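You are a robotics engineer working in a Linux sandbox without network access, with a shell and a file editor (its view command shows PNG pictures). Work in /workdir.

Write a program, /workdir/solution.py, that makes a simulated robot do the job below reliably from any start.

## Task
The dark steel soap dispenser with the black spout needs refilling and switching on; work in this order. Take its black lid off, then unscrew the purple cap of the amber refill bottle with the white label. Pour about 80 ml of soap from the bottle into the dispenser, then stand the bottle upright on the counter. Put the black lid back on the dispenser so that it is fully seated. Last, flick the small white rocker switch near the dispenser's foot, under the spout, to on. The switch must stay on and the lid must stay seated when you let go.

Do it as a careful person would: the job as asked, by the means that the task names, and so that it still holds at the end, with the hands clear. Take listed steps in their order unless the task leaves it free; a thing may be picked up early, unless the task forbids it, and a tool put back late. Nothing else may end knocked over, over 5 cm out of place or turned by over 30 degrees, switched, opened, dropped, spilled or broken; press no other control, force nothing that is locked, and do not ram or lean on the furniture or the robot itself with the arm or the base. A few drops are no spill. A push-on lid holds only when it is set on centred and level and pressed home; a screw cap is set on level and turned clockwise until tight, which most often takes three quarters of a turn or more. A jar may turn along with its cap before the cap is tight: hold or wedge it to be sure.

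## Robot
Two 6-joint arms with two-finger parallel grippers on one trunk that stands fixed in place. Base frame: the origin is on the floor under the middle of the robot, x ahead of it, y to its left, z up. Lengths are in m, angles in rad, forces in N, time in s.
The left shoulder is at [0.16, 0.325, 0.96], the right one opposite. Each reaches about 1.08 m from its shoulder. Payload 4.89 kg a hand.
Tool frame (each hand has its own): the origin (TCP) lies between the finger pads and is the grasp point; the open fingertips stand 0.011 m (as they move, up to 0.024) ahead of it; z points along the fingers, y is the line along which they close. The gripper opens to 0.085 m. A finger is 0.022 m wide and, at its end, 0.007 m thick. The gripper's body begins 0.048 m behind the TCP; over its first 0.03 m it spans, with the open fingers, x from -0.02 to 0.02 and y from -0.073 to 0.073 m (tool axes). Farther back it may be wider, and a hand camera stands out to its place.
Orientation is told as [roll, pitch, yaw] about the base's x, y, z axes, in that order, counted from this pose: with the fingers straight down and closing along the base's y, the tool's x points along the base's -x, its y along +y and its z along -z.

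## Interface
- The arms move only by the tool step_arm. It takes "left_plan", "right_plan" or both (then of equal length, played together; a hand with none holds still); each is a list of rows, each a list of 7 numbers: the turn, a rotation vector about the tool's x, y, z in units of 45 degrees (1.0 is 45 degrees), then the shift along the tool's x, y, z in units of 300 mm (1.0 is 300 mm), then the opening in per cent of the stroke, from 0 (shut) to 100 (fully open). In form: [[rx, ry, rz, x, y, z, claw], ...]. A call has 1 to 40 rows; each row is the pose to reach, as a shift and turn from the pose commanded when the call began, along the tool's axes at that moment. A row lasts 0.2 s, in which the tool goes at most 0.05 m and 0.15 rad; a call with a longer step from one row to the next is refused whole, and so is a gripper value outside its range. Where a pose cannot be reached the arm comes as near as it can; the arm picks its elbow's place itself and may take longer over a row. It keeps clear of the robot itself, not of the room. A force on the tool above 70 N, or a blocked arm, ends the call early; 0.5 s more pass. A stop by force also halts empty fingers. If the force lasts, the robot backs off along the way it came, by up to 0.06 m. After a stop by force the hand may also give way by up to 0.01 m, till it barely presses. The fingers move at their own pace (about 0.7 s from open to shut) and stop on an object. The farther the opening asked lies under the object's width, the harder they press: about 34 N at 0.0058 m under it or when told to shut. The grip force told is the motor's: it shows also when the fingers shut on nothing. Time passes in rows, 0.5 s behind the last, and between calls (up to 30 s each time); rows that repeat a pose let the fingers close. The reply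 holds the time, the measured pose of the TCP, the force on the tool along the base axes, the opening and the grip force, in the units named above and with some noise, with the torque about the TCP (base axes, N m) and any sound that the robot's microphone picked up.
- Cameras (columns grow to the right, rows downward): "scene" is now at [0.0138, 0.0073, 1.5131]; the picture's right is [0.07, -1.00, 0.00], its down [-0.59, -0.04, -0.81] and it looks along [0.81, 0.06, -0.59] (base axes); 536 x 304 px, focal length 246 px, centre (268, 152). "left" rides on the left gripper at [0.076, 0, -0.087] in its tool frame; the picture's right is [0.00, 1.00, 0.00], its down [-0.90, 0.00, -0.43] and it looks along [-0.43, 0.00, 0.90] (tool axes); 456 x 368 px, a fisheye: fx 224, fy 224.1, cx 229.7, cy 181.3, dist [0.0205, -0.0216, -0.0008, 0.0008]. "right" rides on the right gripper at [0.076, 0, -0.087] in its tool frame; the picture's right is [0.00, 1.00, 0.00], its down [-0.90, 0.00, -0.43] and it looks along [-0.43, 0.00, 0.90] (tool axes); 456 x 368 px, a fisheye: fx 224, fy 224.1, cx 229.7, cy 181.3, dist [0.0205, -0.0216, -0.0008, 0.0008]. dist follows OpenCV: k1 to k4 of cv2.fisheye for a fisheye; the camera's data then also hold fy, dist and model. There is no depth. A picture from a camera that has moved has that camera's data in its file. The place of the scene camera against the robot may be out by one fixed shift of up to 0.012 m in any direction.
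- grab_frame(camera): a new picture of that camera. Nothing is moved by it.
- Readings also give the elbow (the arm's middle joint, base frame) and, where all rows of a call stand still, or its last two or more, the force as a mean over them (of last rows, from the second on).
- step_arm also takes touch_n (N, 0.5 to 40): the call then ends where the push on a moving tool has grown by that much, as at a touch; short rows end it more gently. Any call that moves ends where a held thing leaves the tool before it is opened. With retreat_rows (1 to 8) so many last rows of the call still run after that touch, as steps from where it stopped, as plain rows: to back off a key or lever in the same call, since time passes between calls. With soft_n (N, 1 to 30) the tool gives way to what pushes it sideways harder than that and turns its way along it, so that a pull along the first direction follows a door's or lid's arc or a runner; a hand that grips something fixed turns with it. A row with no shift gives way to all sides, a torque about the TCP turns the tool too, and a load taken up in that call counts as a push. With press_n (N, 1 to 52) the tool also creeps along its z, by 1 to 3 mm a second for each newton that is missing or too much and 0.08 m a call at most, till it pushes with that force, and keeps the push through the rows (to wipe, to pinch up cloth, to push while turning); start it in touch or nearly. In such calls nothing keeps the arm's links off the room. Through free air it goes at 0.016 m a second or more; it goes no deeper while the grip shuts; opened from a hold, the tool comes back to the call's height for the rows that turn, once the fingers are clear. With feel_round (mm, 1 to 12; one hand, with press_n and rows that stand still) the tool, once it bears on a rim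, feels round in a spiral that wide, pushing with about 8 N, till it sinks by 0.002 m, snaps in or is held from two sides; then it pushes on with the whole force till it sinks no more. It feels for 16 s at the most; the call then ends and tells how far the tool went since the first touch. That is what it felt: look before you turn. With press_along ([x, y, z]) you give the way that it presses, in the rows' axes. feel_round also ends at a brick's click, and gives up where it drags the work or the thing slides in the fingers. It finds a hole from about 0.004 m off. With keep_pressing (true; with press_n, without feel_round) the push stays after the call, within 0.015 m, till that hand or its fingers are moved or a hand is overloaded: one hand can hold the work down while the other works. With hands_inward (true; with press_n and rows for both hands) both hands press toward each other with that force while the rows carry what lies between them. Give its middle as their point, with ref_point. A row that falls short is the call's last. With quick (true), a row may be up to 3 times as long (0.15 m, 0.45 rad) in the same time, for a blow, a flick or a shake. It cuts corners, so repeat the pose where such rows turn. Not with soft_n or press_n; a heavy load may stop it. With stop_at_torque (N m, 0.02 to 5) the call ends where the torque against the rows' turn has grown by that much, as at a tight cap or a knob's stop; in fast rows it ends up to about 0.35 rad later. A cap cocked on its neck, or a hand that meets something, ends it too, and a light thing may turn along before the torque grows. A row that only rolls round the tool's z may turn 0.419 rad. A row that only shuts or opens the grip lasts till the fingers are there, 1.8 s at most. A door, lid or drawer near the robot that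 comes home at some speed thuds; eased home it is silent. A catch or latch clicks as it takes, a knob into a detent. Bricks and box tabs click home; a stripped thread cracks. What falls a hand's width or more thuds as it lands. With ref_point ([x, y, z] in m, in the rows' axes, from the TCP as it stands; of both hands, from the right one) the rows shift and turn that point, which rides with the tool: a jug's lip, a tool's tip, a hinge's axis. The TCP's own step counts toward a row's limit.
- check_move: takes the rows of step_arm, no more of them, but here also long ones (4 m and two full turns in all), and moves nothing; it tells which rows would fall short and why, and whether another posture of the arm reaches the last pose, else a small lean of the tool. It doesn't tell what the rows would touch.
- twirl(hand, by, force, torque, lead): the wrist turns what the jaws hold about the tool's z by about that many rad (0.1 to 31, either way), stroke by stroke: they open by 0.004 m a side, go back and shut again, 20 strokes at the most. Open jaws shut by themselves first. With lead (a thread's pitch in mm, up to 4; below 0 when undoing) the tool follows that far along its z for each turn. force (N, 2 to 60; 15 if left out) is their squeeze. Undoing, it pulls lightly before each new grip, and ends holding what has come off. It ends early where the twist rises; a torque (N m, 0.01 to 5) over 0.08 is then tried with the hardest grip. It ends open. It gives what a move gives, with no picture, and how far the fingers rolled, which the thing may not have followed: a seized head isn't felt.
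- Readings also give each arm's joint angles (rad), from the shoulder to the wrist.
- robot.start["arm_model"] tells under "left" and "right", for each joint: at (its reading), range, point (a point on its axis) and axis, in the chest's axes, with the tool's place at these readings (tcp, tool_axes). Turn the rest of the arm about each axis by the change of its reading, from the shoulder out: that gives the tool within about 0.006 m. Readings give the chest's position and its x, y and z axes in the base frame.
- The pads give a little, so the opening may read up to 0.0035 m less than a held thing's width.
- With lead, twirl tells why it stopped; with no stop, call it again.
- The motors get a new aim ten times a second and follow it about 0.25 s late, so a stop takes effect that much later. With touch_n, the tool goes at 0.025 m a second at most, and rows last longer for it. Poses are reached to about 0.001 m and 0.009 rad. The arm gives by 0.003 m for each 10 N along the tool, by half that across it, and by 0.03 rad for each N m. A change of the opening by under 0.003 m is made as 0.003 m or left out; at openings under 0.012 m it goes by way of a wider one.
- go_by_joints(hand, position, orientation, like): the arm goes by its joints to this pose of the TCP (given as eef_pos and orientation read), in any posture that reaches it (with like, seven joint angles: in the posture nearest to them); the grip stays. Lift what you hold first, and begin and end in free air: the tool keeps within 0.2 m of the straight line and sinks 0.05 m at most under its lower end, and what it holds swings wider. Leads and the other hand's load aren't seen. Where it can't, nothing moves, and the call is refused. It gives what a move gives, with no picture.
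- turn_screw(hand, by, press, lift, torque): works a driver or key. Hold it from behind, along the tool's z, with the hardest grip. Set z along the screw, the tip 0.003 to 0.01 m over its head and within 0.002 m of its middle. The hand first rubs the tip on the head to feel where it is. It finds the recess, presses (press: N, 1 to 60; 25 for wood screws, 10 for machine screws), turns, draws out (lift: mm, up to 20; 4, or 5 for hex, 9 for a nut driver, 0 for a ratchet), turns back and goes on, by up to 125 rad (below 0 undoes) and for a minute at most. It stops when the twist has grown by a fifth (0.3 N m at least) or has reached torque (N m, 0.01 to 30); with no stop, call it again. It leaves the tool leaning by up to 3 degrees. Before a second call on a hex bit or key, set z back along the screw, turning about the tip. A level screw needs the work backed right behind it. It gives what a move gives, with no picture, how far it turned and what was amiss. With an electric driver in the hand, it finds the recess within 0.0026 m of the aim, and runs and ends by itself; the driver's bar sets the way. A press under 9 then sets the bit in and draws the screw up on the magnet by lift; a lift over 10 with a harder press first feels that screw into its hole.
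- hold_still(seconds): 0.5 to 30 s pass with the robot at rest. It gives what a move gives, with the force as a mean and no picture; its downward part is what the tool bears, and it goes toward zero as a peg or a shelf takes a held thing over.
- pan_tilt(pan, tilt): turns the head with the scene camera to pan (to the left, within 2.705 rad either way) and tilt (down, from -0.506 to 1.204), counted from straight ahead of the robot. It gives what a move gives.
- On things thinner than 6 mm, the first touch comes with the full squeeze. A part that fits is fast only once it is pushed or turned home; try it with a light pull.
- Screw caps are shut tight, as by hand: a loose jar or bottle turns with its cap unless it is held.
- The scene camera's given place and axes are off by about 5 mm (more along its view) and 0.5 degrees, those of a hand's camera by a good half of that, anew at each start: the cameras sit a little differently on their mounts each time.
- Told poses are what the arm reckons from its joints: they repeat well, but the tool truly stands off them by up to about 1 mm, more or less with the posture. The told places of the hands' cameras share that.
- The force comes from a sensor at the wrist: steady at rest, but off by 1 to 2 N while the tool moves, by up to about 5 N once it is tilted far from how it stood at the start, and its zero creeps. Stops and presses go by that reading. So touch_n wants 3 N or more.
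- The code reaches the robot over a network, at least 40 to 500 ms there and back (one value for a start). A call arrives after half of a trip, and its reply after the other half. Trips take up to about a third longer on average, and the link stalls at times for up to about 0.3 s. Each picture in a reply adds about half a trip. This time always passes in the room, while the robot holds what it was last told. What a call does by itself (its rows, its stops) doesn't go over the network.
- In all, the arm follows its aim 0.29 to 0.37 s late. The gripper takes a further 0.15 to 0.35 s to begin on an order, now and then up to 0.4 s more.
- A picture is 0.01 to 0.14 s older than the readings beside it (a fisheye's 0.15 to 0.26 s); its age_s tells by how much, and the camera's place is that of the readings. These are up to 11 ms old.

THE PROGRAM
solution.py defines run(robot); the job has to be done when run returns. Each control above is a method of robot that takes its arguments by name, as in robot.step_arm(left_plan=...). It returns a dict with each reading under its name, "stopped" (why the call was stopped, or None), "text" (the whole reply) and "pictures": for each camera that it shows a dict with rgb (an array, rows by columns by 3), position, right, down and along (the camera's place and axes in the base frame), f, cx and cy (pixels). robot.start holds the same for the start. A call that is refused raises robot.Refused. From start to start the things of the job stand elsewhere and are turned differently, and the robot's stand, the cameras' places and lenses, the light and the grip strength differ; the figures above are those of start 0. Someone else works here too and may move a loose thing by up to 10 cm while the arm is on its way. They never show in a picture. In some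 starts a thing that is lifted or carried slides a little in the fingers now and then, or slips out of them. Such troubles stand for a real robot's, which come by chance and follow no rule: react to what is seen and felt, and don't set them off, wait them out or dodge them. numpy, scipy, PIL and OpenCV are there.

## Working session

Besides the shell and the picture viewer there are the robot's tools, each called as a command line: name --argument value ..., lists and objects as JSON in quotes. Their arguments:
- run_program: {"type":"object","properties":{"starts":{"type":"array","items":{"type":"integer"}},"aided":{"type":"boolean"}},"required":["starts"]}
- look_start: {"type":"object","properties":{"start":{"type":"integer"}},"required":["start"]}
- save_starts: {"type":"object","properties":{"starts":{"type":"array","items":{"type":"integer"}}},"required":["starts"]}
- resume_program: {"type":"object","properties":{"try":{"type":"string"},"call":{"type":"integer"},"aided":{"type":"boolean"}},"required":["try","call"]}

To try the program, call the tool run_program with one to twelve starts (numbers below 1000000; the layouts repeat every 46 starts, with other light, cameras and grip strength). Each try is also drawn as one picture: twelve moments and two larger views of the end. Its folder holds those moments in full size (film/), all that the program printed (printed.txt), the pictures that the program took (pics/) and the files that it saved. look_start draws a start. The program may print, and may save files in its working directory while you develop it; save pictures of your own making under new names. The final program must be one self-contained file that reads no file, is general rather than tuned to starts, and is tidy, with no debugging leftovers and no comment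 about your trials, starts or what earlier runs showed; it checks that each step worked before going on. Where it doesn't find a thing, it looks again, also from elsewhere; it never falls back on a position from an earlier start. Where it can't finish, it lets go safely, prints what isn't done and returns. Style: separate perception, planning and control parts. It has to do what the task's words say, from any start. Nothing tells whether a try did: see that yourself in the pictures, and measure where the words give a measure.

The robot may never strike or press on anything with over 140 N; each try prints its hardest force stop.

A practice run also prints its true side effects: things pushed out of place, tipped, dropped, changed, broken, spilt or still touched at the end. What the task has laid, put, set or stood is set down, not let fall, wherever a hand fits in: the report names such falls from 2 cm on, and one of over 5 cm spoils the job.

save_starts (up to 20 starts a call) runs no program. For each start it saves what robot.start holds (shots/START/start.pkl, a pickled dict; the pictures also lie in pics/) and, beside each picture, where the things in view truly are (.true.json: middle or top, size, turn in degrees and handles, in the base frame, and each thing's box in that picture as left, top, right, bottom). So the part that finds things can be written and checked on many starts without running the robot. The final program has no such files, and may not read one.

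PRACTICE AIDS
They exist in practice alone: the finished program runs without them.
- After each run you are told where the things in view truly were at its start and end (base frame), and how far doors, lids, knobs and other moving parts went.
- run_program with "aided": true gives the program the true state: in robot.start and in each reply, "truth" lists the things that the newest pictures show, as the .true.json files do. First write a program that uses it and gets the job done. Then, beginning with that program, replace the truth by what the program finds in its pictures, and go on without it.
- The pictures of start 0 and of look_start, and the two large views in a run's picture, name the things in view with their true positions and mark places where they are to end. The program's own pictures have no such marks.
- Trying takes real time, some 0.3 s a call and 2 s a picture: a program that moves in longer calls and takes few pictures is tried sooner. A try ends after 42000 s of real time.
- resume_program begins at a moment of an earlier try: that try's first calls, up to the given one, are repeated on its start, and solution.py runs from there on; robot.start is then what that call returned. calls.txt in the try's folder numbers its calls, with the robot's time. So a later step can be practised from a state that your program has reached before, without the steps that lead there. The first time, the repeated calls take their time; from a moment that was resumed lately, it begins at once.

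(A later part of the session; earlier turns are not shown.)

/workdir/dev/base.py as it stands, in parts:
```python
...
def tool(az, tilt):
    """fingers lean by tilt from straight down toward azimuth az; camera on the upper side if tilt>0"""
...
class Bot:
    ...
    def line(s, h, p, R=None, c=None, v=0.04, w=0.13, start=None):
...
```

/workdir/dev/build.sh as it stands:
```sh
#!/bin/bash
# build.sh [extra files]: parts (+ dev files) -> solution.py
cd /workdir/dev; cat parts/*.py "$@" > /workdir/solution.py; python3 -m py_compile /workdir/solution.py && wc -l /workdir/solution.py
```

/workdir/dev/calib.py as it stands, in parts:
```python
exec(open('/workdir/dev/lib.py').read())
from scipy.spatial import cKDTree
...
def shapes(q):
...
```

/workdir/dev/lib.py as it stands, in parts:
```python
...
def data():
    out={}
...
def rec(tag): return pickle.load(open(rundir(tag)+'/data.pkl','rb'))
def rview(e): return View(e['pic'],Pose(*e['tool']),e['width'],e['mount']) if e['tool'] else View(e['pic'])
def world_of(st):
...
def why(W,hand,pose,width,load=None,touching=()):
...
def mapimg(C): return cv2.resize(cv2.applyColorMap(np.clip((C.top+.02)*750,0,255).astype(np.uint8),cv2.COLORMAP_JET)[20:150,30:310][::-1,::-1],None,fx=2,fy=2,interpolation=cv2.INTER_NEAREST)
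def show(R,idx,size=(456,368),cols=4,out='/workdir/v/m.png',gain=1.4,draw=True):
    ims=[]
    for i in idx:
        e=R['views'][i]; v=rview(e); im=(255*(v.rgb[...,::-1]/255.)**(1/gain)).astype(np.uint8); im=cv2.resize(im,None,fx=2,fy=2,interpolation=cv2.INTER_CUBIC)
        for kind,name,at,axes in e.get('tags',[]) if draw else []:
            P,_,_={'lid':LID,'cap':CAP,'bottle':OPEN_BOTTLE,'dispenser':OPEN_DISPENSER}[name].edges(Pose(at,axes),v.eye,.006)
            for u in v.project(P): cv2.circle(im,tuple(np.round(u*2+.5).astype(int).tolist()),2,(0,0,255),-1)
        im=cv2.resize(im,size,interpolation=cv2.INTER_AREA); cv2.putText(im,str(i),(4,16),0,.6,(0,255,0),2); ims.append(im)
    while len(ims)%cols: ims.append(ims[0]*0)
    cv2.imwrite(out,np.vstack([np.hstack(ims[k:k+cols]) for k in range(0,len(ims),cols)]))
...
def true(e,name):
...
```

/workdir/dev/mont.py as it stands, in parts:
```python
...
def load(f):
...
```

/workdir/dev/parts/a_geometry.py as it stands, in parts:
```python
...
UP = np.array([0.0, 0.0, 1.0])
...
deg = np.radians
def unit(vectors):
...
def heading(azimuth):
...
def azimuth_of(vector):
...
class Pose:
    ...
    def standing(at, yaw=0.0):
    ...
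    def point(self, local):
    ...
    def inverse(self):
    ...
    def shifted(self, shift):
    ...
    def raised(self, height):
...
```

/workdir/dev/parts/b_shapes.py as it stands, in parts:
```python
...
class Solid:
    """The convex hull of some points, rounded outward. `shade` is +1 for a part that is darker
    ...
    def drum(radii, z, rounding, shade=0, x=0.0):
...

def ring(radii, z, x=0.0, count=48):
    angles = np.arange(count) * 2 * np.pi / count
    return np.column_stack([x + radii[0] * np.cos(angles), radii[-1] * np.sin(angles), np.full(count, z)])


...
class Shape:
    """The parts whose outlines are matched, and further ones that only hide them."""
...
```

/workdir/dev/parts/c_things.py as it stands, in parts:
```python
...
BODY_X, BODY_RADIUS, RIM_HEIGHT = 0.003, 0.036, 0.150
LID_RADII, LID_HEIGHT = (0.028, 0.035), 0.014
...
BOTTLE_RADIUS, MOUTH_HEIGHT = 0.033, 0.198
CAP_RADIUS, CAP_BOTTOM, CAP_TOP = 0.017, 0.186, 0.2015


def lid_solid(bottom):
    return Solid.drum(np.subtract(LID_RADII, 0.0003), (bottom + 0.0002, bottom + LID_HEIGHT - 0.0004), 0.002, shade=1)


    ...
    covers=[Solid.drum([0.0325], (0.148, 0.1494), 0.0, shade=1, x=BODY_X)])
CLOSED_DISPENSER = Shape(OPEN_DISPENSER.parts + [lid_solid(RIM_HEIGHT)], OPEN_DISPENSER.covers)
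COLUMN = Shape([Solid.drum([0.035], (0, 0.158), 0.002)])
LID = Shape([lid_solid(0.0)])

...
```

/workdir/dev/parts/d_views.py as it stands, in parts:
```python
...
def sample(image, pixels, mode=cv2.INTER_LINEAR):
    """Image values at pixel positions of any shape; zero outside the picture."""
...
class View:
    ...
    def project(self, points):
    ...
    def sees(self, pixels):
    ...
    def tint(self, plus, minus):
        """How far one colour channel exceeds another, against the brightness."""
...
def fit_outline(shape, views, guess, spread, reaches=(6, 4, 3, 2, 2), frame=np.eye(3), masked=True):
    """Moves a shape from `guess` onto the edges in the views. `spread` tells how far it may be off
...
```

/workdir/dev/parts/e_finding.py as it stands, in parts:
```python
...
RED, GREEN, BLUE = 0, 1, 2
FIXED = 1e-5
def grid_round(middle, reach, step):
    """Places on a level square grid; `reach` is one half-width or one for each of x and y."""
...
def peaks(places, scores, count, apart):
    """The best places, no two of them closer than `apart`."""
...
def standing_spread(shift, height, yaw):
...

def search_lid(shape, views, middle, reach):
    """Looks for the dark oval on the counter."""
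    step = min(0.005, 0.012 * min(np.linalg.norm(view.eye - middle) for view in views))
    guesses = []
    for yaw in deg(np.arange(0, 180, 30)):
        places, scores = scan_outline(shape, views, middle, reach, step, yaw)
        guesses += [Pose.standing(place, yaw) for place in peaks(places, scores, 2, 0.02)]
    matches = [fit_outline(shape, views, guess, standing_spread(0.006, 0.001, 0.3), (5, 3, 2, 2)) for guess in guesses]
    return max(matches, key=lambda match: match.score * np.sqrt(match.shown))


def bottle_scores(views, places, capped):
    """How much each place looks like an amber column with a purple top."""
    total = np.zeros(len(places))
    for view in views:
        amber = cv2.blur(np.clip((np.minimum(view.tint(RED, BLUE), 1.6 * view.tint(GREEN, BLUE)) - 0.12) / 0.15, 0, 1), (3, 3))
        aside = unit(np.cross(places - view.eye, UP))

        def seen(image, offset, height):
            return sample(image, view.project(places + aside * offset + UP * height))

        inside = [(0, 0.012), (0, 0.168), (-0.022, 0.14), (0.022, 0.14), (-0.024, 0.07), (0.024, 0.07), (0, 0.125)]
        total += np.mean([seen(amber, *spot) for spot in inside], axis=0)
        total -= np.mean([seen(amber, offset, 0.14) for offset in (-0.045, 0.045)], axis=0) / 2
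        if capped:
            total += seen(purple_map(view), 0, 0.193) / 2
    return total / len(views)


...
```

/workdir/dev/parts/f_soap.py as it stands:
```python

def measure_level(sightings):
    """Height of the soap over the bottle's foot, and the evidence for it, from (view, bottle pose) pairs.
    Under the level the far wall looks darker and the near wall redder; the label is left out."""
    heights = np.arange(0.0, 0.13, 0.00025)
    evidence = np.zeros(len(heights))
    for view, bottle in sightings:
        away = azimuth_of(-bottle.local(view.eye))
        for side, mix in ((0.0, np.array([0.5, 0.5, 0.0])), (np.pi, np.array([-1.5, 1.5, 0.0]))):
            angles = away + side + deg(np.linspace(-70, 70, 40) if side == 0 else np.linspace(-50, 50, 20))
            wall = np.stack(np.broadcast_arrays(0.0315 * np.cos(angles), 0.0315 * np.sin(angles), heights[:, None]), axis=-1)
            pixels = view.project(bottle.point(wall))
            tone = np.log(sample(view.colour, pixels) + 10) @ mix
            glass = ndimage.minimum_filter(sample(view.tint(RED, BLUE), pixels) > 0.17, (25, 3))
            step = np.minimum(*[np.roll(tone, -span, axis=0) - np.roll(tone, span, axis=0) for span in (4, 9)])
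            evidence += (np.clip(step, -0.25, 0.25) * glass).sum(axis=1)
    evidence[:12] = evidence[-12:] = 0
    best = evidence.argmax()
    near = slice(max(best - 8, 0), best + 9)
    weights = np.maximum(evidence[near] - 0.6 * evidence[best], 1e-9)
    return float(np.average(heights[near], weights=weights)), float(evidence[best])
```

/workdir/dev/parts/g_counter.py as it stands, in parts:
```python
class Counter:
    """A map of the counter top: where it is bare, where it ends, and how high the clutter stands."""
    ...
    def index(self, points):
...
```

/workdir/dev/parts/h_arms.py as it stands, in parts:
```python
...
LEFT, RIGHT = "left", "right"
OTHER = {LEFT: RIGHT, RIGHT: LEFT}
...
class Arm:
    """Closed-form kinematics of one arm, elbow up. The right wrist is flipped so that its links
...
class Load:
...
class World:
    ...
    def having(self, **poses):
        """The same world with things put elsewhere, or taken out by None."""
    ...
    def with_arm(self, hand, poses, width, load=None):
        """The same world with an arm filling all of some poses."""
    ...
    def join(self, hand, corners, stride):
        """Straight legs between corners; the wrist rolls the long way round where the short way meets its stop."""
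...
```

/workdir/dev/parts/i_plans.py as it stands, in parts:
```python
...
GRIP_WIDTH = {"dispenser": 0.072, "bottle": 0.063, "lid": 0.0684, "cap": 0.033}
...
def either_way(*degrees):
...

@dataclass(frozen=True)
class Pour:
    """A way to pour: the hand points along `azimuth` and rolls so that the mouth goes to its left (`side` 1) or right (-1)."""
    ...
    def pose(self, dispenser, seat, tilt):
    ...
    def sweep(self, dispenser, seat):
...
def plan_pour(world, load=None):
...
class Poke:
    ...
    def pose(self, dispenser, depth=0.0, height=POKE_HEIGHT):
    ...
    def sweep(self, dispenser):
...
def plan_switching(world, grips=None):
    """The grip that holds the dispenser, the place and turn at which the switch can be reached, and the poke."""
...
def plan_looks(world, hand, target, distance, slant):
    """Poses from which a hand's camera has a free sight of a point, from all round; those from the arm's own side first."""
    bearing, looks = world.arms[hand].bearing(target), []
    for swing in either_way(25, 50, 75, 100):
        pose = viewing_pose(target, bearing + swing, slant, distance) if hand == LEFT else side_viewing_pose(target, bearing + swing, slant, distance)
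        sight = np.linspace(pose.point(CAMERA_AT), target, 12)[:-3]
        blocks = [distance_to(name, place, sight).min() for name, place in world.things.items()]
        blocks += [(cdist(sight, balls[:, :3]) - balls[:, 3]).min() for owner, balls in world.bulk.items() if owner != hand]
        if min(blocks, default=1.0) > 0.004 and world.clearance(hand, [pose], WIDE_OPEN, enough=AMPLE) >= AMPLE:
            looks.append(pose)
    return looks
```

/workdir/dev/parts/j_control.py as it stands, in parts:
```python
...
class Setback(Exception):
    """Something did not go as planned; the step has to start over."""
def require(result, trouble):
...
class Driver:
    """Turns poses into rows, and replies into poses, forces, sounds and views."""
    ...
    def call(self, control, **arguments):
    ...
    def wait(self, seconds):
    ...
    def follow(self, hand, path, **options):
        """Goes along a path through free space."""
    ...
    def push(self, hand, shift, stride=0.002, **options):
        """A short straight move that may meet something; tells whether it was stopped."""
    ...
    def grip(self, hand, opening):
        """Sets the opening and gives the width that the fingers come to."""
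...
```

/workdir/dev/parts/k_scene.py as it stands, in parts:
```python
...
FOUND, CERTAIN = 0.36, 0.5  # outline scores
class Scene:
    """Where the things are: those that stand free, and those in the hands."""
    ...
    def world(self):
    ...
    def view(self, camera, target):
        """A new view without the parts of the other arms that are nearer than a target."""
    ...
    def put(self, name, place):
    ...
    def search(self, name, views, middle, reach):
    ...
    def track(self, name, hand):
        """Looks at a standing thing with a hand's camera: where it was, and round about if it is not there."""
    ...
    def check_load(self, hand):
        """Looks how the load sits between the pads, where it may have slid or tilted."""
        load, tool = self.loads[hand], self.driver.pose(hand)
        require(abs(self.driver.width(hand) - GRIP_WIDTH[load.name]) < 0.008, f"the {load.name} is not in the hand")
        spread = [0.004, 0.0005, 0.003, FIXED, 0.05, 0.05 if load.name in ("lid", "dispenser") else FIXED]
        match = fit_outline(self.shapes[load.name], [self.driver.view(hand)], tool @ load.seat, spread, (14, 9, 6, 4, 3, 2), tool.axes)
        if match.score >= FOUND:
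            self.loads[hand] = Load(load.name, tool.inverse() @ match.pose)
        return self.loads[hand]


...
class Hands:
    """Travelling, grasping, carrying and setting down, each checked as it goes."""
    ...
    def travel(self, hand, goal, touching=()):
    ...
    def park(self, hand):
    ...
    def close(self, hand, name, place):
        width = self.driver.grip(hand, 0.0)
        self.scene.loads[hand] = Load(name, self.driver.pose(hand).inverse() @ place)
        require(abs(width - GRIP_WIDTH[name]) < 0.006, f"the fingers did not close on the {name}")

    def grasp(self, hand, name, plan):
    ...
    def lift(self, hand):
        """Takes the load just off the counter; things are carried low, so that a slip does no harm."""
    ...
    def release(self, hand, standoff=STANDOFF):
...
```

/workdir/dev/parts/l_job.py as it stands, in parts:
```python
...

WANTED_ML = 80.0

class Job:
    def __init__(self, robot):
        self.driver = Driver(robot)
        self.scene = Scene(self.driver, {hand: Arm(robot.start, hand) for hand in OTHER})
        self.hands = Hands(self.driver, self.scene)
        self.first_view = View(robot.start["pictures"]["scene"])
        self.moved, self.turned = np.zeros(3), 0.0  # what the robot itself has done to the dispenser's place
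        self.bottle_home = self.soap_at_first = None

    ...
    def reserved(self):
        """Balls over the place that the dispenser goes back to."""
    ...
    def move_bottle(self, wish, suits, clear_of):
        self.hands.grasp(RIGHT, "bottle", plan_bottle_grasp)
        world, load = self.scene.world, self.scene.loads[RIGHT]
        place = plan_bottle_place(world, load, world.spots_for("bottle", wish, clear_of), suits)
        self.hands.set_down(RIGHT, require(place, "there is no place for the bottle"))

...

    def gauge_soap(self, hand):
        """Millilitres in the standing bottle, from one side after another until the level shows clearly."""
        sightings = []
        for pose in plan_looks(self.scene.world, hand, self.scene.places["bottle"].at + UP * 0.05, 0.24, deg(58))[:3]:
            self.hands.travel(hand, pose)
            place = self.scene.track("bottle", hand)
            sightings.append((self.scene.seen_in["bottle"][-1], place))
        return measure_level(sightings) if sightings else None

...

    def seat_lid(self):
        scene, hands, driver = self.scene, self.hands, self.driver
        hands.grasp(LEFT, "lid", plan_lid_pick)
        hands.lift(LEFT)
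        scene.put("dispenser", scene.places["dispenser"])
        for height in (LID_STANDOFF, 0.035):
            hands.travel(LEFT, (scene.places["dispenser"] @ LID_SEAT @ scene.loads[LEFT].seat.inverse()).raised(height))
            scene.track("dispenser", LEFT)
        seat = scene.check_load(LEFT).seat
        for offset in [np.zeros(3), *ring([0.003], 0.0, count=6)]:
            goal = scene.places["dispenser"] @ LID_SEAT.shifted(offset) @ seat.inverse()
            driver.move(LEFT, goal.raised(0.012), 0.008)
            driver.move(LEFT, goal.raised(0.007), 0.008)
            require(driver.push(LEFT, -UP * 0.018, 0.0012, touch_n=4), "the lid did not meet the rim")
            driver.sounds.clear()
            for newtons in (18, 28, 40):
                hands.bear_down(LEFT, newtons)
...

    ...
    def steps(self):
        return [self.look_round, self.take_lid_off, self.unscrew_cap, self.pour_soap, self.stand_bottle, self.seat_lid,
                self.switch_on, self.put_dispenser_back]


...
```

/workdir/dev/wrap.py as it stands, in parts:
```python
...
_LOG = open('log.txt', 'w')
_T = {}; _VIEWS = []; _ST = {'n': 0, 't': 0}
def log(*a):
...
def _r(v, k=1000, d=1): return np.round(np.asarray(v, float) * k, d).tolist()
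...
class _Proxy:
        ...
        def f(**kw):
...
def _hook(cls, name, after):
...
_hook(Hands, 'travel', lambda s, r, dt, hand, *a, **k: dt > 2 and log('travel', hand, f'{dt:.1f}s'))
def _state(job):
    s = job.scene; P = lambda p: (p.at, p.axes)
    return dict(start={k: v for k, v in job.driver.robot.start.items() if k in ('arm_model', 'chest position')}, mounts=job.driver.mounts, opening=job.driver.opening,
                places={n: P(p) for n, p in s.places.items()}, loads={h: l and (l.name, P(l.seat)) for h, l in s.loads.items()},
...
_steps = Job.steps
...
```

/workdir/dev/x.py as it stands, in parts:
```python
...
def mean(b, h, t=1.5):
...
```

```bash
cd /workdir/dev; python3 - <<'E'
p='parts/b_shapes.py'; s=open(p).read()
s=s.replace('''def ring(radii''','''class Brow(Crease):
    """The edge of a glossy top face, which shows only above the wall that is turned to the eye."""

    def outline(self, eye, spacing):
        points, normals = super().outline(eye, spacing)
        shown = (unit(points - self.corners.mean(axis=0)) * unit(eye - points)).sum(axis=1) > 0.1
        return points[shown], normals[shown]


def ring(radii''')
open(p,'w').write(s)
p='parts/c_things.py'; s=open(p).read()
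s=s.replace('''def lid_solid(bottom):
    return Solid.drum(np.subtract(LID_RADII, 0.0003), (bottom + 0.0002, bottom + LID_HEIGHT - 0.0004), 0.002, shade=1)
''','''def lid_solid(bottom, shade):
    return Solid.drum(np.subtract(LID_RADII, 0.0003), (bottom + 0.0002, bottom + LID_HEIGHT - 0.0004), 0.0025, shade)
''')
s=s.replace("lid_solid(RIM_HEIGHT)","lid_solid(RIM_HEIGHT, shade=1)").replace("LID = Shape([lid_solid(0.0)])","LID = Shape([lid_solid(0.0, shade=0), Brow(ring(np.subtract(LID_RADII, 0.003), LID_HEIGHT), shade=-1)])")
open(p,'w').write(s)
p='parts/k_scene.py'; s=open(p).read()
a=s.index("        spread = [0.004, 0.0005"); b=s.index("        return self.loads[hand]\n")
s=s[:a]+'''        shape, views, guess = self.shapes[load.name], [self.driver.view(hand)], tool @ load.seat
        spin = 0.05 if load.name in ("lid", "dispenser") else FIXED
        still = fit_outline(shape, views, guess, [0.001, 0.0005, 0.001, FIXED, 0.01, spin], (3, 2, 2), tool.axes)
        slid = fit_outline(shape, views, guess, [0.006, 0.0005, 0.004, FIXED, 0.08, spin], (16, 10, 6, 4, 3, 2), tool.axes)
        if slid.score > max(still.score + 0.08, FOUND):
            self.loads[hand] = Load(load.name, tool.inverse() @ slid.pose)
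'''+s[b:]
s=s.replace('''        self.scene.loads[hand] = Load(name, self.driver.pose(hand).inverse() @ place)
''','''        seat = self.driver.pose(hand).inverse() @ place
        middle = seat.point((BODY_X if name == "dispenser" else 0.0, 0.0, 0.0))
        self.scene.loads[hand] = Load(name, seat.shifted([0.0, -middle[1], 0.0]))
''')
open(p,'w').write(s)
E
cat > /tmp/t.py <<'E'
exec(open('/workdir/dev/lib.py').read())
R=rec('019'); ims=[]
for i in (17,18,19,29,42,43,44):
    e=R['views'][i]; v=rview(e); p=true(e,'bottle')
    a=azimuth_of(v.eye-p.at); side=heading(a+np.pi/2)
    # rectified: plane through the near wall (cylinder unwrapped)
    z=np.arange(.13,-.01,-.0003); ang=a+deg(np.linspace(-80,80,250))
    Wl=np.stack(np.broadcast_arrays(.033*np.cos(ang),.033*np.sin(ang),z[:,None]),-1)
    im=sample(v.rgb,v.project(p.point(Wl)),cv2.INTER_CUBIC)[...,::-1]; im=(255*(im/255.)**(1/1.4)).astype(np.uint8).copy()
    for h in range(0,130,10): y=int((.13-h/1000)/.0003); cv2.line(im,(0,y),(6,y),(0,255,0)); cv2.putText(im,str(h),(8,y+4),0,.35,(0,255,0))
    ims.append(im); print(i,measure_level([(v,p)]))
cv2.imwrite('/workdir/v/m.png',np.hstack(ims))
E
python3 /tmp/t.py
```

```text
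17 (0.03546337023729831, 5.5608566999435425)
18 (0.035532237670675815, 6.733857154846191)
19 (0.035896867954137456, 5.8284231424331665)
29 (0.11693259500756606, 4.35414981842041)
42 (0.013897599484461788, 2.8910887241363525)
43 (0.014855496267985888, 3.768855571746826)
44 (0.012140745038267576, 3.3981611728668213)
```

View /workdir/v/m.png

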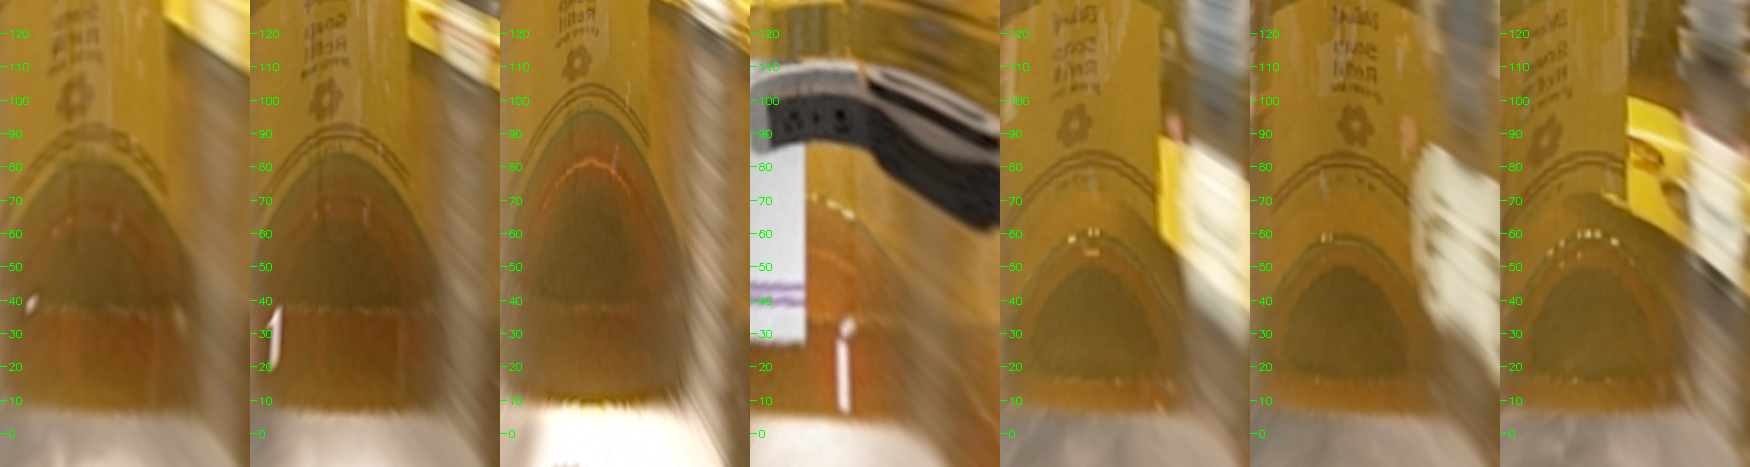

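```bash
cd /workdir/dev; cat > resume.py <<'E'

def _restore(job, robot, folder, step):
    st = next(s for n, name, s in _pk.load(open(f'/workdir/runs/{folder}/data.pkl', 'rb'))['states'] if name == step)
    d = job.driver = Driver.__new__(Driver); d.robot, d.reading, d.sounds, d.opening, d.mounts = robot, robot.start, set(), dict(st['opening']), st['mounts']
    if 'left_eef_pos' not in d.reading: d.wait(0.5)
    s = job.scene = Scene(d, {h: Arm(st['start'], h) for h in OTHER}); job.hands = Hands(d, s)
    s.counter = Counter.__new__(Counter); s.counter.__dict__.update(st['counter'])
    for n, p in st['places'].items(): s.put(n, Pose(*p))
    s.loads = {h: l and Load(l[0], Pose(*l[1])) for h, l in st['loads'].items()}; s.shapes = {n: globals()[k] for n, k in st['shapes'].items()}
    job.__dict__.update(st['job']); robot.start = {**robot.start, **st['start']}
    _ST['skip'] = [f.__name__ for f in _steps(job)].index(step)
def resume_at(folder, step): Job.__init__ = lambda job, robot: _restore(job, robot, folder, step)
E
cat > c1.py <<'E'
resume_at('019_start0', 'pour_soap')
def _run(robot):
    job = Job(robot); scene, hands, driver = job.scene, job.hands, job.driver
    def mean(t=1.0): return np.array(driver.call('hold_still', seconds=t)['right_mean force'])
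    def weigh():
        out = []
        for k in range(4):
            driver.push(RIGHT, UP * 0.002); a = mean(); driver.grip(RIGHT, 0.075); b = mean(); driver.push(RIGHT, -UP * 0.002); driver.grip(RIGHT, 0)
            out.append(round(float(b[2] - a[2]), 2))
        return out
    pour = plan_pour(scene.world, scene.loads[RIGHT]); dispenser, seat = scene.places["dispenser"], scene.loads[RIGHT].seat
    busy = scene.world.with_arm(RIGHT, pour.sweep(dispenser, seat) + [driver.pose(RIGHT)], GRIP_WIDTH["bottle"], scene.loads[RIGHT])
    hands.travel(LEFT, plan_looks(busy, LEFT, dispenser.at + UP * 0.13, 0.3, deg(45))[0])
    for angle in (0, 100, 104, 108, 112, 116, 122, 135):
        F = []
        if angle:
            hands.grasp(RIGHT, 'bottle', plan_bottle_grasp); hands.lift(RIGHT)
            seat = scene.loads[RIGHT].seat; P = lambda a, b: [pour.pose(dispenser, seat, t) for t in deg(np.linspace(a, b, int(abs(a - b) / 6) + 2))]
            hands.travel(RIGHT, pour.pose(dispenser, seat, 0.0)); driver.follow(RIGHT, P(0, 90)); driver.follow(RIGHT, P(90, angle))
            F = [round(float(mean(0.5)[2]), 2) for k in range(10)]; log('lean', _r((driver.pose(RIGHT) @ seat).lean, 57.3))
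            driver.follow(RIGHT, P(angle, 80)); driver.wait(1); driver.follow(RIGHT, P(80, 0))
        job.move_bottle(np.array([0.75, -0.15, 0.875]), lambda w: True, ())
        W = weigh(); hands.release(RIGHT); n = len(_VIEWS)
        print(angle, 'flow', F, 'W', W, 'level', _r(job.gauge_soap(RIGHT), 1, 4), n, len(_VIEWS))
E
./build.sh wrap.py resume.py c1.py; sed -n 74,78p ../runs/019_start0/calls.txt | cut -c1-100
```

```text
1765 /workdir/solution.py
74 172.0 s step_arm
75 174.4 s step_arm
76 177.1 s step_arm
77 182.8 s step_arm
78 183.2 s grab_frame
```

resume_program --try "019_start0" --call 76 --aided true

```text
start 0: the program ran to its end; ended at 184 s after 2 calls; force stops 0; side effects: none; picture: runs/020_start0/film.png
truly, at the start (base frame, m): sensor soap dispenser middle [0.819, 0.033, 0.961], turned 40.0 degrees; soap refill bottle middle [0.745, -0.325, 0.974], turned 112.0 degrees; counter top [1.03, -0.33, 0.875], turned 180.0 degrees
truly, at the end (base frame, m): sensor soap dispenser middle [0.819, 0.033, 0.961], turned 40.0 degrees; soap refill bottle middle [0.724, -0.027, 0.974], turned 135.0 degrees; counter top [1.03, -0.33, 0.875], turned 180.0 degrees; bottle cap middle [0.723, 0.153, 0.883], turned 70.0 degrees; comb middle [0.943, -0.03, 0.877], turned -90.0 degrees; dispenser lid middle [0.762, 0.227, 0.882], turned 40.0 degrees; hairbrush middle [1.006, 0.055, 0.895], turned -90.0 degrees; reading glasses middle [0.99, -0.21, 0.896], turned -85.0 degrees; care chest top drawer middle [0.852, 0.25, 0.77], slid to 0.0 (shut 0.0, open 0.36); water jug middle [0.832, 0.478, 0.945], turned 20.0 degrees; makeup chest top drawer middle [0.852, -0.35, 0.77], slid to 0.0 (shut 0.0, open 0.36); roller switch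 middle [1.113, -0.16, 0.898], turned to -9.0 degrees (shut -9.0, open 9.0); trinket dish middle [0.98, -0.37, 0.884], turned 180.0 degrees; gold ring middle [0.994, -0.37, 0.882], turned 180.0 degrees
truly, parts that move: care chest top drawer slides from 0 (shut) to 360 (open) mm: 0 at the start, 0 to 0 on the way, 0 at the end; care chest middle drawer slides from 0 (shut) to 360 (open) mm: 0 at the start, 0 to 0 on the way, 0 at the end; makeup chest top drawer slides from 0 (shut) to 360 (open) mm: 0 at the start, 0 to 0 on the way, 0 at the end; makeup chest middle drawer slides from 0 (shut) to 360 (open) mm: 0 at the start, 0 to 0 on the way, 0 at the end; roller switch turns from -9 (shut) to 9 (open) degrees: -9 at the start, -9 to -9 on the way, -9 at the end
                                                                         ~~~^^^^^^^
KeyError: 'fit'
```

```bash
cd /workdir/dev; cat ../runs/020_start0/log.txt | cut -c1-150; sed -i "s/_ST = {'n': 0, 't': 0}/_ST = {'n': 0, 't': 0, 'fit': Match(None, 0, 0)}/" wrap.py;  cat > /tmp/t.py <<'E'
exec(open('/workdir/dev/lib.py').read())
R=rec('019'); st=[s for n,k,s in R['states'] if k=='pour_soap'][0]; W,tools,loads=world_of(st)
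load=loads[RIGHT]; print(tools[RIGHT].at, why(W.having(bottle=None),RIGHT,tools[RIGHT].raised(.008),.063,load))
E
python3 /tmp/t.py
```

```text
[2 184] Traceback (most recent call last):
    require(abs(self.driver.width(hand) - GRIP_WIDTH[load.name]) < 0.008, f"the {load.name} is not in the hand")
    raise Setback(trouble)
<run_path>.Setback: the bottle is not in the hand

During handling of the above exception, another exception occurred:

Traceback (most recent call last):
KeyError: 'fit'

[ 0.7245 -0.0261  0.9754] {'slack': 0.073, 'top': (0.007, 8), 'clutter': (0.165, 48), 'dispenser': (0.042, 0), 'lid': (0.188, 5), 'cap': (0.132, 6), 'other': (0.054, 13)}
```

```bash
cd /workdir/dev; sed -i "s/opening=job.driver.opening,/opening=dict(job.driver.opening),/" wrap.py; sed -i "s/    job.__dict__.update(st\['job'\])/    d.opening = {h: 0.0 if s.loads[h] else WIDE_OPEN for h in OTHER}\n&/" resume.py; ./build.sh wrap.py resume.py c1.py
```

```text
1766 /workdir/solution.py
```

resume_program --try "019_start0" --call 76 --aided true

```text
start 0: the program ran to its end; ended at 1046 s after 472 calls; force stops 0; side effects: none; picture: runs/021_start0/film.png
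truly, at the start (base frame, m): sensor soap dispenser middle [0.819, 0.033, 0.961], turned 40.0 degrees; soap refill bottle middle [0.745, -0.325, 0.974], turned 112.0 degrees; counter top [1.03, -0.33, 0.875], turned 180.0 degrees
truly, at the end (base frame, m): sensor soap dispenser middle [0.819, 0.033, 0.961], turned 40.0 degrees; soap refill bottle middle [0.752, -0.149, 0.974], turned 126.0 degrees; counter top [1.03, -0.33, 0.875], turned 180.0 degrees; dispenser switch middle [0.822, 0.029, 0.905], turned to -9.0 degrees (shut -9.0, open 9.0); bottle cap middle [0.723, 0.153, 0.883], turned 70.0 degrees; dispenser lid middle [0.762, 0.227, 0.882], turned 40.0 degrees; comb middle [0.943, -0.03, 0.877], turned -90.0 degrees; makeup chest top drawer middle [0.852, -0.35, 0.77], slid to 0.0 (shut 0.0, open 0.36); reading glasses middle [0.99, -0.21, 0.896], turned -85.0 degrees; water jug middle [0.832, 0.478, 0.945], turned 20.0 degrees; hairbrush middle [1.006, 0.055, 0.895], turned -90.0 degrees; care chest top drawer middle [0.852, 0.25, 0.77], slid to 0.0 (shut 0.0, open 0.36); silver ring middle [0.966, -0.378, 0.882], turned 180.0 degrees; trinket dish middle [0.98, -0.37, 0.884], turned 180.0 degrees; gold ring middle [0.994, -0.37, 0.882], turned 180.0 degrees
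truly, parts that move: care chest top drawer slides from 0 (shut) to 360 (open) mm: 0 at the start, 0 to 0 on the way, 0 at the end; makeup chest top drawer slides from 0 (shut) to 360 (open) mm: 0 at the start, 0 to 0 on the way, 0 at the end; care chest middle drawer slides from 0 (shut) to 360 (open) mm: 0 at the start, 0 to 0 on the way, 0 at the end; roller switch turns from -9 (shut) to 9 (open) degrees: -9 at the start, -9 to -9 on the way, -9 at the end; makeup chest middle drawer slides from 0 (shut) to 360 (open) mm: 0 at the start, 0 to 0 on the way, 0 at the end; dispenser switch turns from -9 (shut) to 9 (open) degrees: -9 at the start, -9 to -9 on the way, -9 at the end
0 flow [] W [1.29, 1.31, 1.46, 1.4] level [0.0347, 20.9358] 2 5
100 flow [-3.84, -3.71, -3.72, -3.72, -3.71, -3.7, -3.71, -3.7, -3.69, -3.73] W [1.14, 1.17, 0.97, 1.29] level [0.0269, 17.5693] 11 14
104 flow [-2.67, -2.54, -2.52, -2.57, -2.54, -2.52, -2.5, -2.55, -2.51, -2.5] W [0.91, 0.9, 0.97, 0.98] level [0.0179, 14.3069] 20 23
108 flow [-2.63, -2.57, -2.54, -2.54, -2.54, -2.55, -2.56, -2.52, -2.54, -2.52] W [0.76, 0.68, 0.65, 0.77] level [0.0141, 11.9306] 29 32
112 flow [-2.94, -2.87, -2.85, -2.84, -2.83, -2.86, -2.87, -2.88, -2.87, -2.88] W [0.65, 0.57, 0.57, 0.6] level [0.011, 11.3323] 38 41
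116 flow [-2.4, -2.36, -2.37, -2.37, -2.36, -2.36, -2.4, -2.39, -2.41, -2.36] W [0.6, 0.6, 0.5, 0.53] level [0.0484, 10.0542] 47 50
122 flow [-1.85, -1.84, -1.86, -1.85, -1.91, -1.89, -1.89, -1.85, -1.89, -1.91] W [0.6, 0.56, 0.62, 0.48] level [0.0483, 10.4354] 56 59
135 flow [-2.4, -2.36, -2.38, -2.39, -2.3, -2.3, -2.34, -2.34, -2.36, -2.39] W [0.55, 0.53, 0.52, 0.18] level [0.0482, 10.5517] 65 68
```

```bash
cd /workdir/dev
cat >> lib.py <<'E'
def unwrap(v,p,top=.09,r=.033,step=.0002,n=220):
    a=azimuth_of(v.eye-p.at); z=np.arange(top,-.005,-step); ang=a+deg(np.linspace(-80,80,n))
    Wl=np.stack(np.broadcast_arrays(r*np.cos(ang),r*np.sin(ang),z[:,None]),-1)
    im=sample(v.rgb,v.project(p.point(Wl)),cv2.INTER_CUBIC)[...,::-1]; im=(255*(im/255.)**(1/1.4)).astype(np.uint8).copy()
    for h in range(0,int(top*1000),10): y=int((top-h/1000)/step); cv2.line(im,(0,y),(6,y),(0,255,0)); cv2.putText(im,str(h),(8,y+4),0,.35,(0,255,0))
    return im
E
cat > /tmp/t.py <<'E'
exec(open('/workdir/dev/lib.py').read())
R=rec('021'); ims=[]
for i in (2,11,20,29,38,47,56,65):
    e=R['views'][i]; v=rview(e); p=true(e,'bottle'); ims.append(unwrap(v,p,r=.031))
top=np.hstack(ims); ims=[]
for i in (2,11,20,29,38,47,56,65):
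    e=R['views'][i]; v=rview(e); p=true(e,'bottle'); u=v.project(p.point(UP*.025)).astype(int)
    ims.append(cv2.resize((255*(v.rgb[u[1]-50:u[1]+42,u[0]-36:u[0]+36,::-1]/255.)**(1/1.4)).astype(np.uint8),(220,281),interpolation=cv2.INTER_CUBIC))
cv2.imwrite('/workdir/v/m.png',np.vstack([top,np.hstack(ims)]))
E
python3 /tmp/t.py
```

```text
(no output)
```

View /workdir/v/m.png

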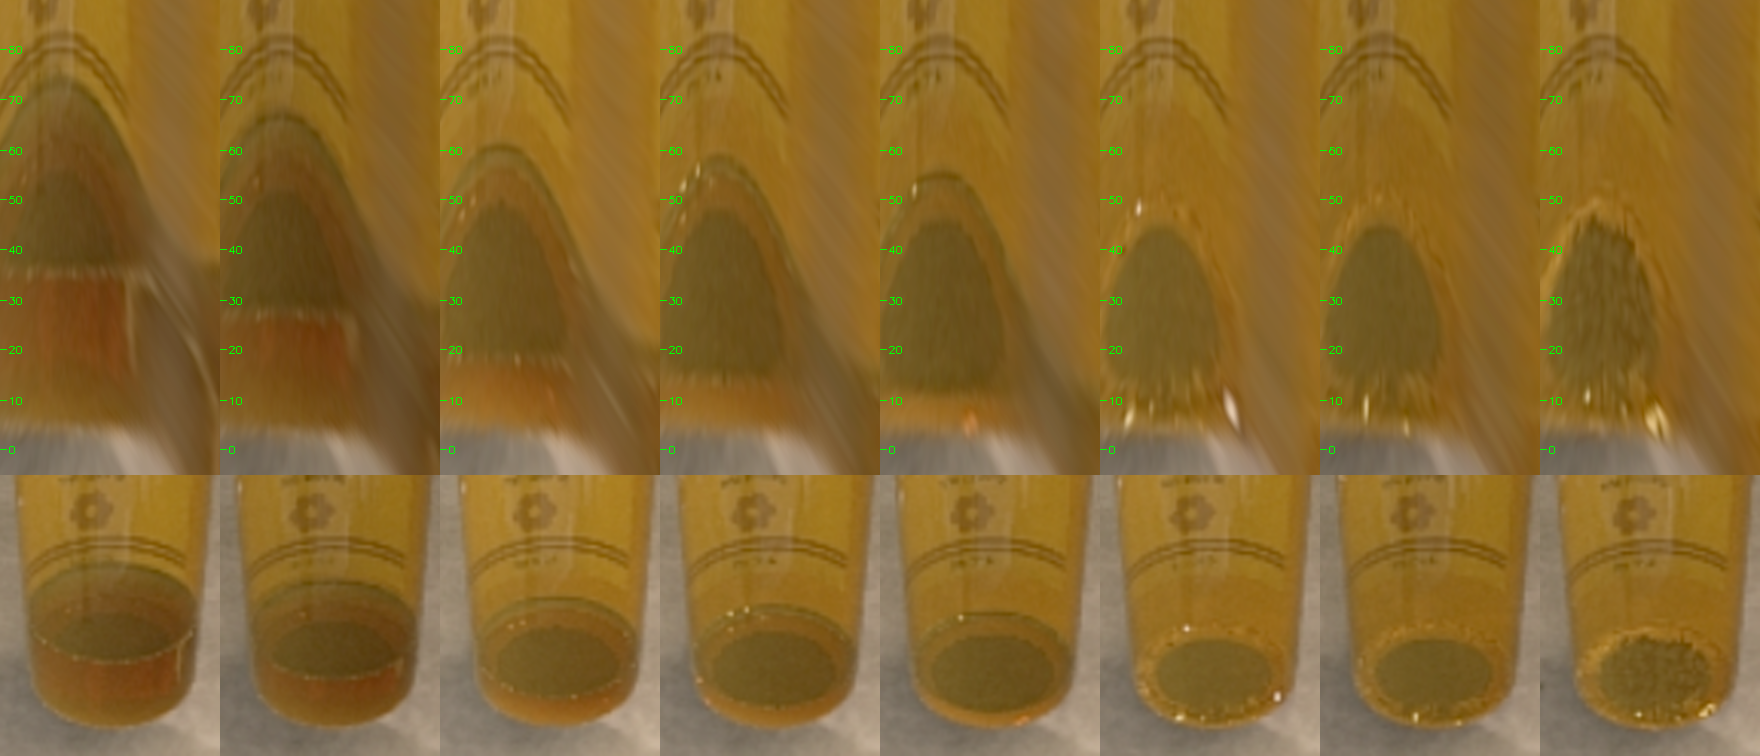

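```bash
cd /workdir/dev
python3 - <<'E'
p='parts/e_finding.py'; s=open(p).read()
a=s.index('def search_lid'); b=s.index('def bottle_scores')
s=s[:a]+'''def bluishness(views, places):
    """How much bluer a lid-sized patch at each place is than the counter all round it."""
    total = np.zeros(len(places))
    for view in views:
        blue = cv2.blur(view.tint(BLUE, GREEN), (3, 3))
        inside, outside = (sample(blue, view.project(places[:, None] + ring([radius], z, count=8))) for radius, z in ((0.019, LID_HEIGHT), (0.05, 0.0)))
        shown = view.sees(view.project(places + UP * LID_HEIGHT))
        total += shown * np.clip(np.percentile(inside, 20, axis=1) - np.percentile(outside, 70, axis=1), -0.02, 0.03)
    return total / len(views)


def search_lid(shape, views, middle, reach):
    """Looks for a bluish patch on the counter, then for the lid's oval outline there."""
    places = grid_round(middle, reach, 0.006)
    guesses = [Pose.standing(place, yaw) for place in peaks(places, bluishness(views, places), 4, 0.03) for yaw in deg([0, 60, 120])]
    matches = [fit_outline(shape, views, guess, standing_spread(0.008, 0.001, 0.5), (9, 6, 4, 3, 2, 2)) for guess in guesses]
    return max(matches, key=lambda match: match.score * np.sqrt(match.shown) * (bluishness(views, match.pose.at[None])[0] > 0))


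'''+s[b:]
open(p,'w').write(s)

p='parts/f_soap.py'; s=open(p).read()
s=s.replace("def measure_level(sightings):","\ndef measure_level(sightings, highest=0.12):").replace("heights = np.arange(0.0, 0.13, 0.00025)","heights = np.arange(0.0, highest + 0.005, 0.00025)")
s=s.replace("""    return float(np.average(heights[near], weights=weights)), float(evidence[best])""","""    rival = evidence[np.abs(heights - heights[best]) > 0.004].max()
    return float(np.average(heights[near], weights=weights)), float(evidence[best] - rival)""")
open(p,'w').write(s)

p='parts/c_things.py'; s=open(p).read()
s=s.replace("CAP_RADIUS, CAP_BOTTOM","""BOTTLE_FLOOR, ML_PER_METRE = 0.006, 3050.0
# How many millilitres stay in the bottle at a tilt, in degrees.
RETAINED = ((0, 120), (2, 116), (14, 112), (23, 108), (38, 104), (63, 100), (88, 96), (125, 90), (220, 85), (320, 80))
CAP_RADIUS, CAP_BOTTOM""",1)
open(p,'w').write(s)

p='parts/i_plans.py'; s=open(p).read()
s=s.replace('''@dataclass(frozen=True)
class Pour:''','''def tilt_leaving(millilitres):
    return deg(np.interp(millilitres, *zip(*RETAINED)))


@dataclass(frozen=True)
class Pour:''')
s=s.replace("for swing in either_way(25, 50, 75, 100):","for swing in either_way(50, 80, 25):")
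open(p,'w').write(s)

p='parts/l_job.py'; s=open(p).read()
s=s.replace("WANTED_ML = 80.0","WANTED_ML, SHORT_ML = 80.0, 9.0\nCLEAR_LEVEL = 4.0  # lead of the best soap level over any other")
s=s.replace("self.bottle_home = self.soap_at_first = None","self.bottle_home = self.first_level = None")
s=s.replace('''        hands.grasp(RIGHT, "bottle", plan_bottle_grasp)
        if not plan_twist''','''        if self.first_level is None:
            level, lead = self.gauge_soap((RIGHT, LEFT), 4)
            require(lead >= CLEAR_LEVEL / 2, "the soap's level does not show")
            self.first_level = level
        hands.grasp(RIGHT, "bottle", plan_bottle_grasp)
        if not plan_twist''')
a=s.index('    def gauge_soap'); b=s.index('    def seat_lid')
s=s[:a]+'''    def gauge_soap(self, cameras, looks, highest=0.12):
        """The level in the standing bottle and how clearly it shows, from one side after another."""
        sightings, level, lead = [], 0.0, 0.0
        for hand in cameras:
            for pose in plan_looks(self.scene.world, hand, self.scene.places["bottle"].at + UP * 0.05, 0.26, deg(58))[:looks]:
                self.hands.travel(hand, pose.shifted(np.zeros(3)))
                place = self.scene.track("bottle", hand)
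                sightings.append((self.scene.seen_in["bottle"][-1], place))
                level, lead = measure_level(sightings, highest)
                if lead >= CLEAR_LEVEL and len(sightings) > 1:
                    break
            if hand == LEFT:
                self.hands.park(LEFT)
            if lead >= CLEAR_LEVEL:
                break
        return level, lead

    def pour_soap(self):
        """Tips the bottle to the angle at which all but the wanted amount stays in, and tops up if that fell short."""
        keep = (self.first_level - BOTTLE_FLOOR) * ML_PER_METRE - WANTED_ML
        tilt = tilt_leaving(keep)
        for _ in range(3):
            self.tip_bottle(tilt)
            self.stand_bottle()
            level, lead = self.gauge_soap((RIGHT,), 2, self.first_level)
            left = (level - BOTTLE_FLOOR) * ML_PER_METRE
            if lead < CLEAR_LEVEL / 2 or left < max(keep, 0) + SHORT_ML:
                self.hands.park(RIGHT)
                return
            tilt += tilt_leaving(keep) - tilt_leaving(left)
        raise Setback("too little soap comes out")

    def tip_bottle(self, tilt):
        scene, hands, driver = self.scene, self.hands, self.driver
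        hands.grasp(RIGHT, "bottle", plan_bottle_grasp)
        pour = require(plan_pour(scene.world, scene.loads[RIGHT]), "there is no room to pour")
        dispenser, load = scene.places["dispenser"], scene.loads[RIGHT]
        busy = scene.world.with_arm(RIGHT, pour.sweep(dispenser, load.seat) + [driver.pose(RIGHT)], GRIP_WIDTH["bottle"], load)
        hands.travel(LEFT, require(plan_looks(busy, LEFT, dispenser.at + UP * 0.13, 0.3, deg(45)), "there is no view of the dispenser")[0])
        scene.track("dispenser", LEFT)
        hands.travel(RIGHT, pour.pose(scene.places["dispenser"], hands.lift(RIGHT).seat, 0.0))
        self.roll_bottle(pour, 0.0, deg(70))
        self.roll_bottle(pour, deg(70), tilt)
        driver.wait(6)
        self.roll_bottle(pour, tilt, deg(75))
        driver.wait(1.5)
        self.roll_bottle(pour, deg(75), 0.0)

    def roll_bottle(self, pour, start, end):
        seat, dispenser = self.scene.check_load(RIGHT).seat, self.scene.track("dispenser", LEFT)
        tilts = np.linspace(start, end, int(abs(end - start) / deg(4)) + 2)
        self.driver.follow(RIGHT, [pour.pose(dispenser, seat, tilt) for tilt in tilts])

    def stand_bottle(self):
        """Stands the bottle about where it was, but clear of the hand's way to the switch."""
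        scene = self.scene
        switching = plan_switching(scene.world.having(bottle=None))
        keep = [self.reserved(), np.array([(*scene.places["dispenser"].at, 0.14)])]
        if switching:
            keep.append(scene.world.with_arm(RIGHT, switching[2].sweep(switching[1]), 0.0).bulk[RIGHT])
        self.move_bottle(self.bottle_home, lambda world: True, np.vstack(keep))
        self.hands.release(RIGHT)

'''+s[b:]
s=s.replace("self.pour_soap, self.stand_bottle, self.seat_lid,","self.pour_soap, self.seat_lid,")
open(p,'w').write(s)
p='wrap.py'; s=open(p).read()
s=s.replace("def _state(job):","""_hook(Job, 'gauge_soap', lambda s, r, dt, *a, **k: log('gauge', _r(r[0]), _r(r[1], 1), f'v{len(_VIEWS) - 1}'))
_hook(Job, 'tip_bottle', lambda s, r, dt, tilt, **k: log('tipped', _r(tilt, 57.3)))
def _state(job):""")
open(p,'w').write(s)
E
cat > lg.sh <<'E'
#!/bin/bash
# compact log: drops good track/load lines
for d in /workdir/runs/$1*; do echo "#### $(basename $d)"; python3 - $d/log.txt <<'P'
import sys,re
out=[]
for l in open(sys.argv[1]):
    l=l.rstrip()
    m=re.search(r'(track|load) .* s ([\d.]+) sh.*err \[([-\d.]+), ([-\d.]+), ([-\d.]+)\]',l)
    if m and float(m[2])>=.45 and max(abs(float(m[k])) for k in (3,4,5))<3.2: continue
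    if re.search(r'\] (set down|close|bear|==|survey)|heard: pop|still held',l) and 'SETBACK' not in l:
        if '==' in l: out.append('|'+l.split('== ')[1][:6]+'@'+l[1:].split()[0])
        continue
    if re.search(r'moved .* \[-?[012]\.0, -?[012]\.0, -?\d+\.0\]',l): continue
    if not l.strip() or re.match(r'\s+(try:|step\(\)|raise|return )|.*Traceback',l): continue
    out.append('\n'+re.sub(r'\s+',' ',l)[:150])
print(''.join(out))
P
done
E
chmod +x lg.sh; ./build.sh wrap.py
```

```text
1773 /workdir/solution.py
```

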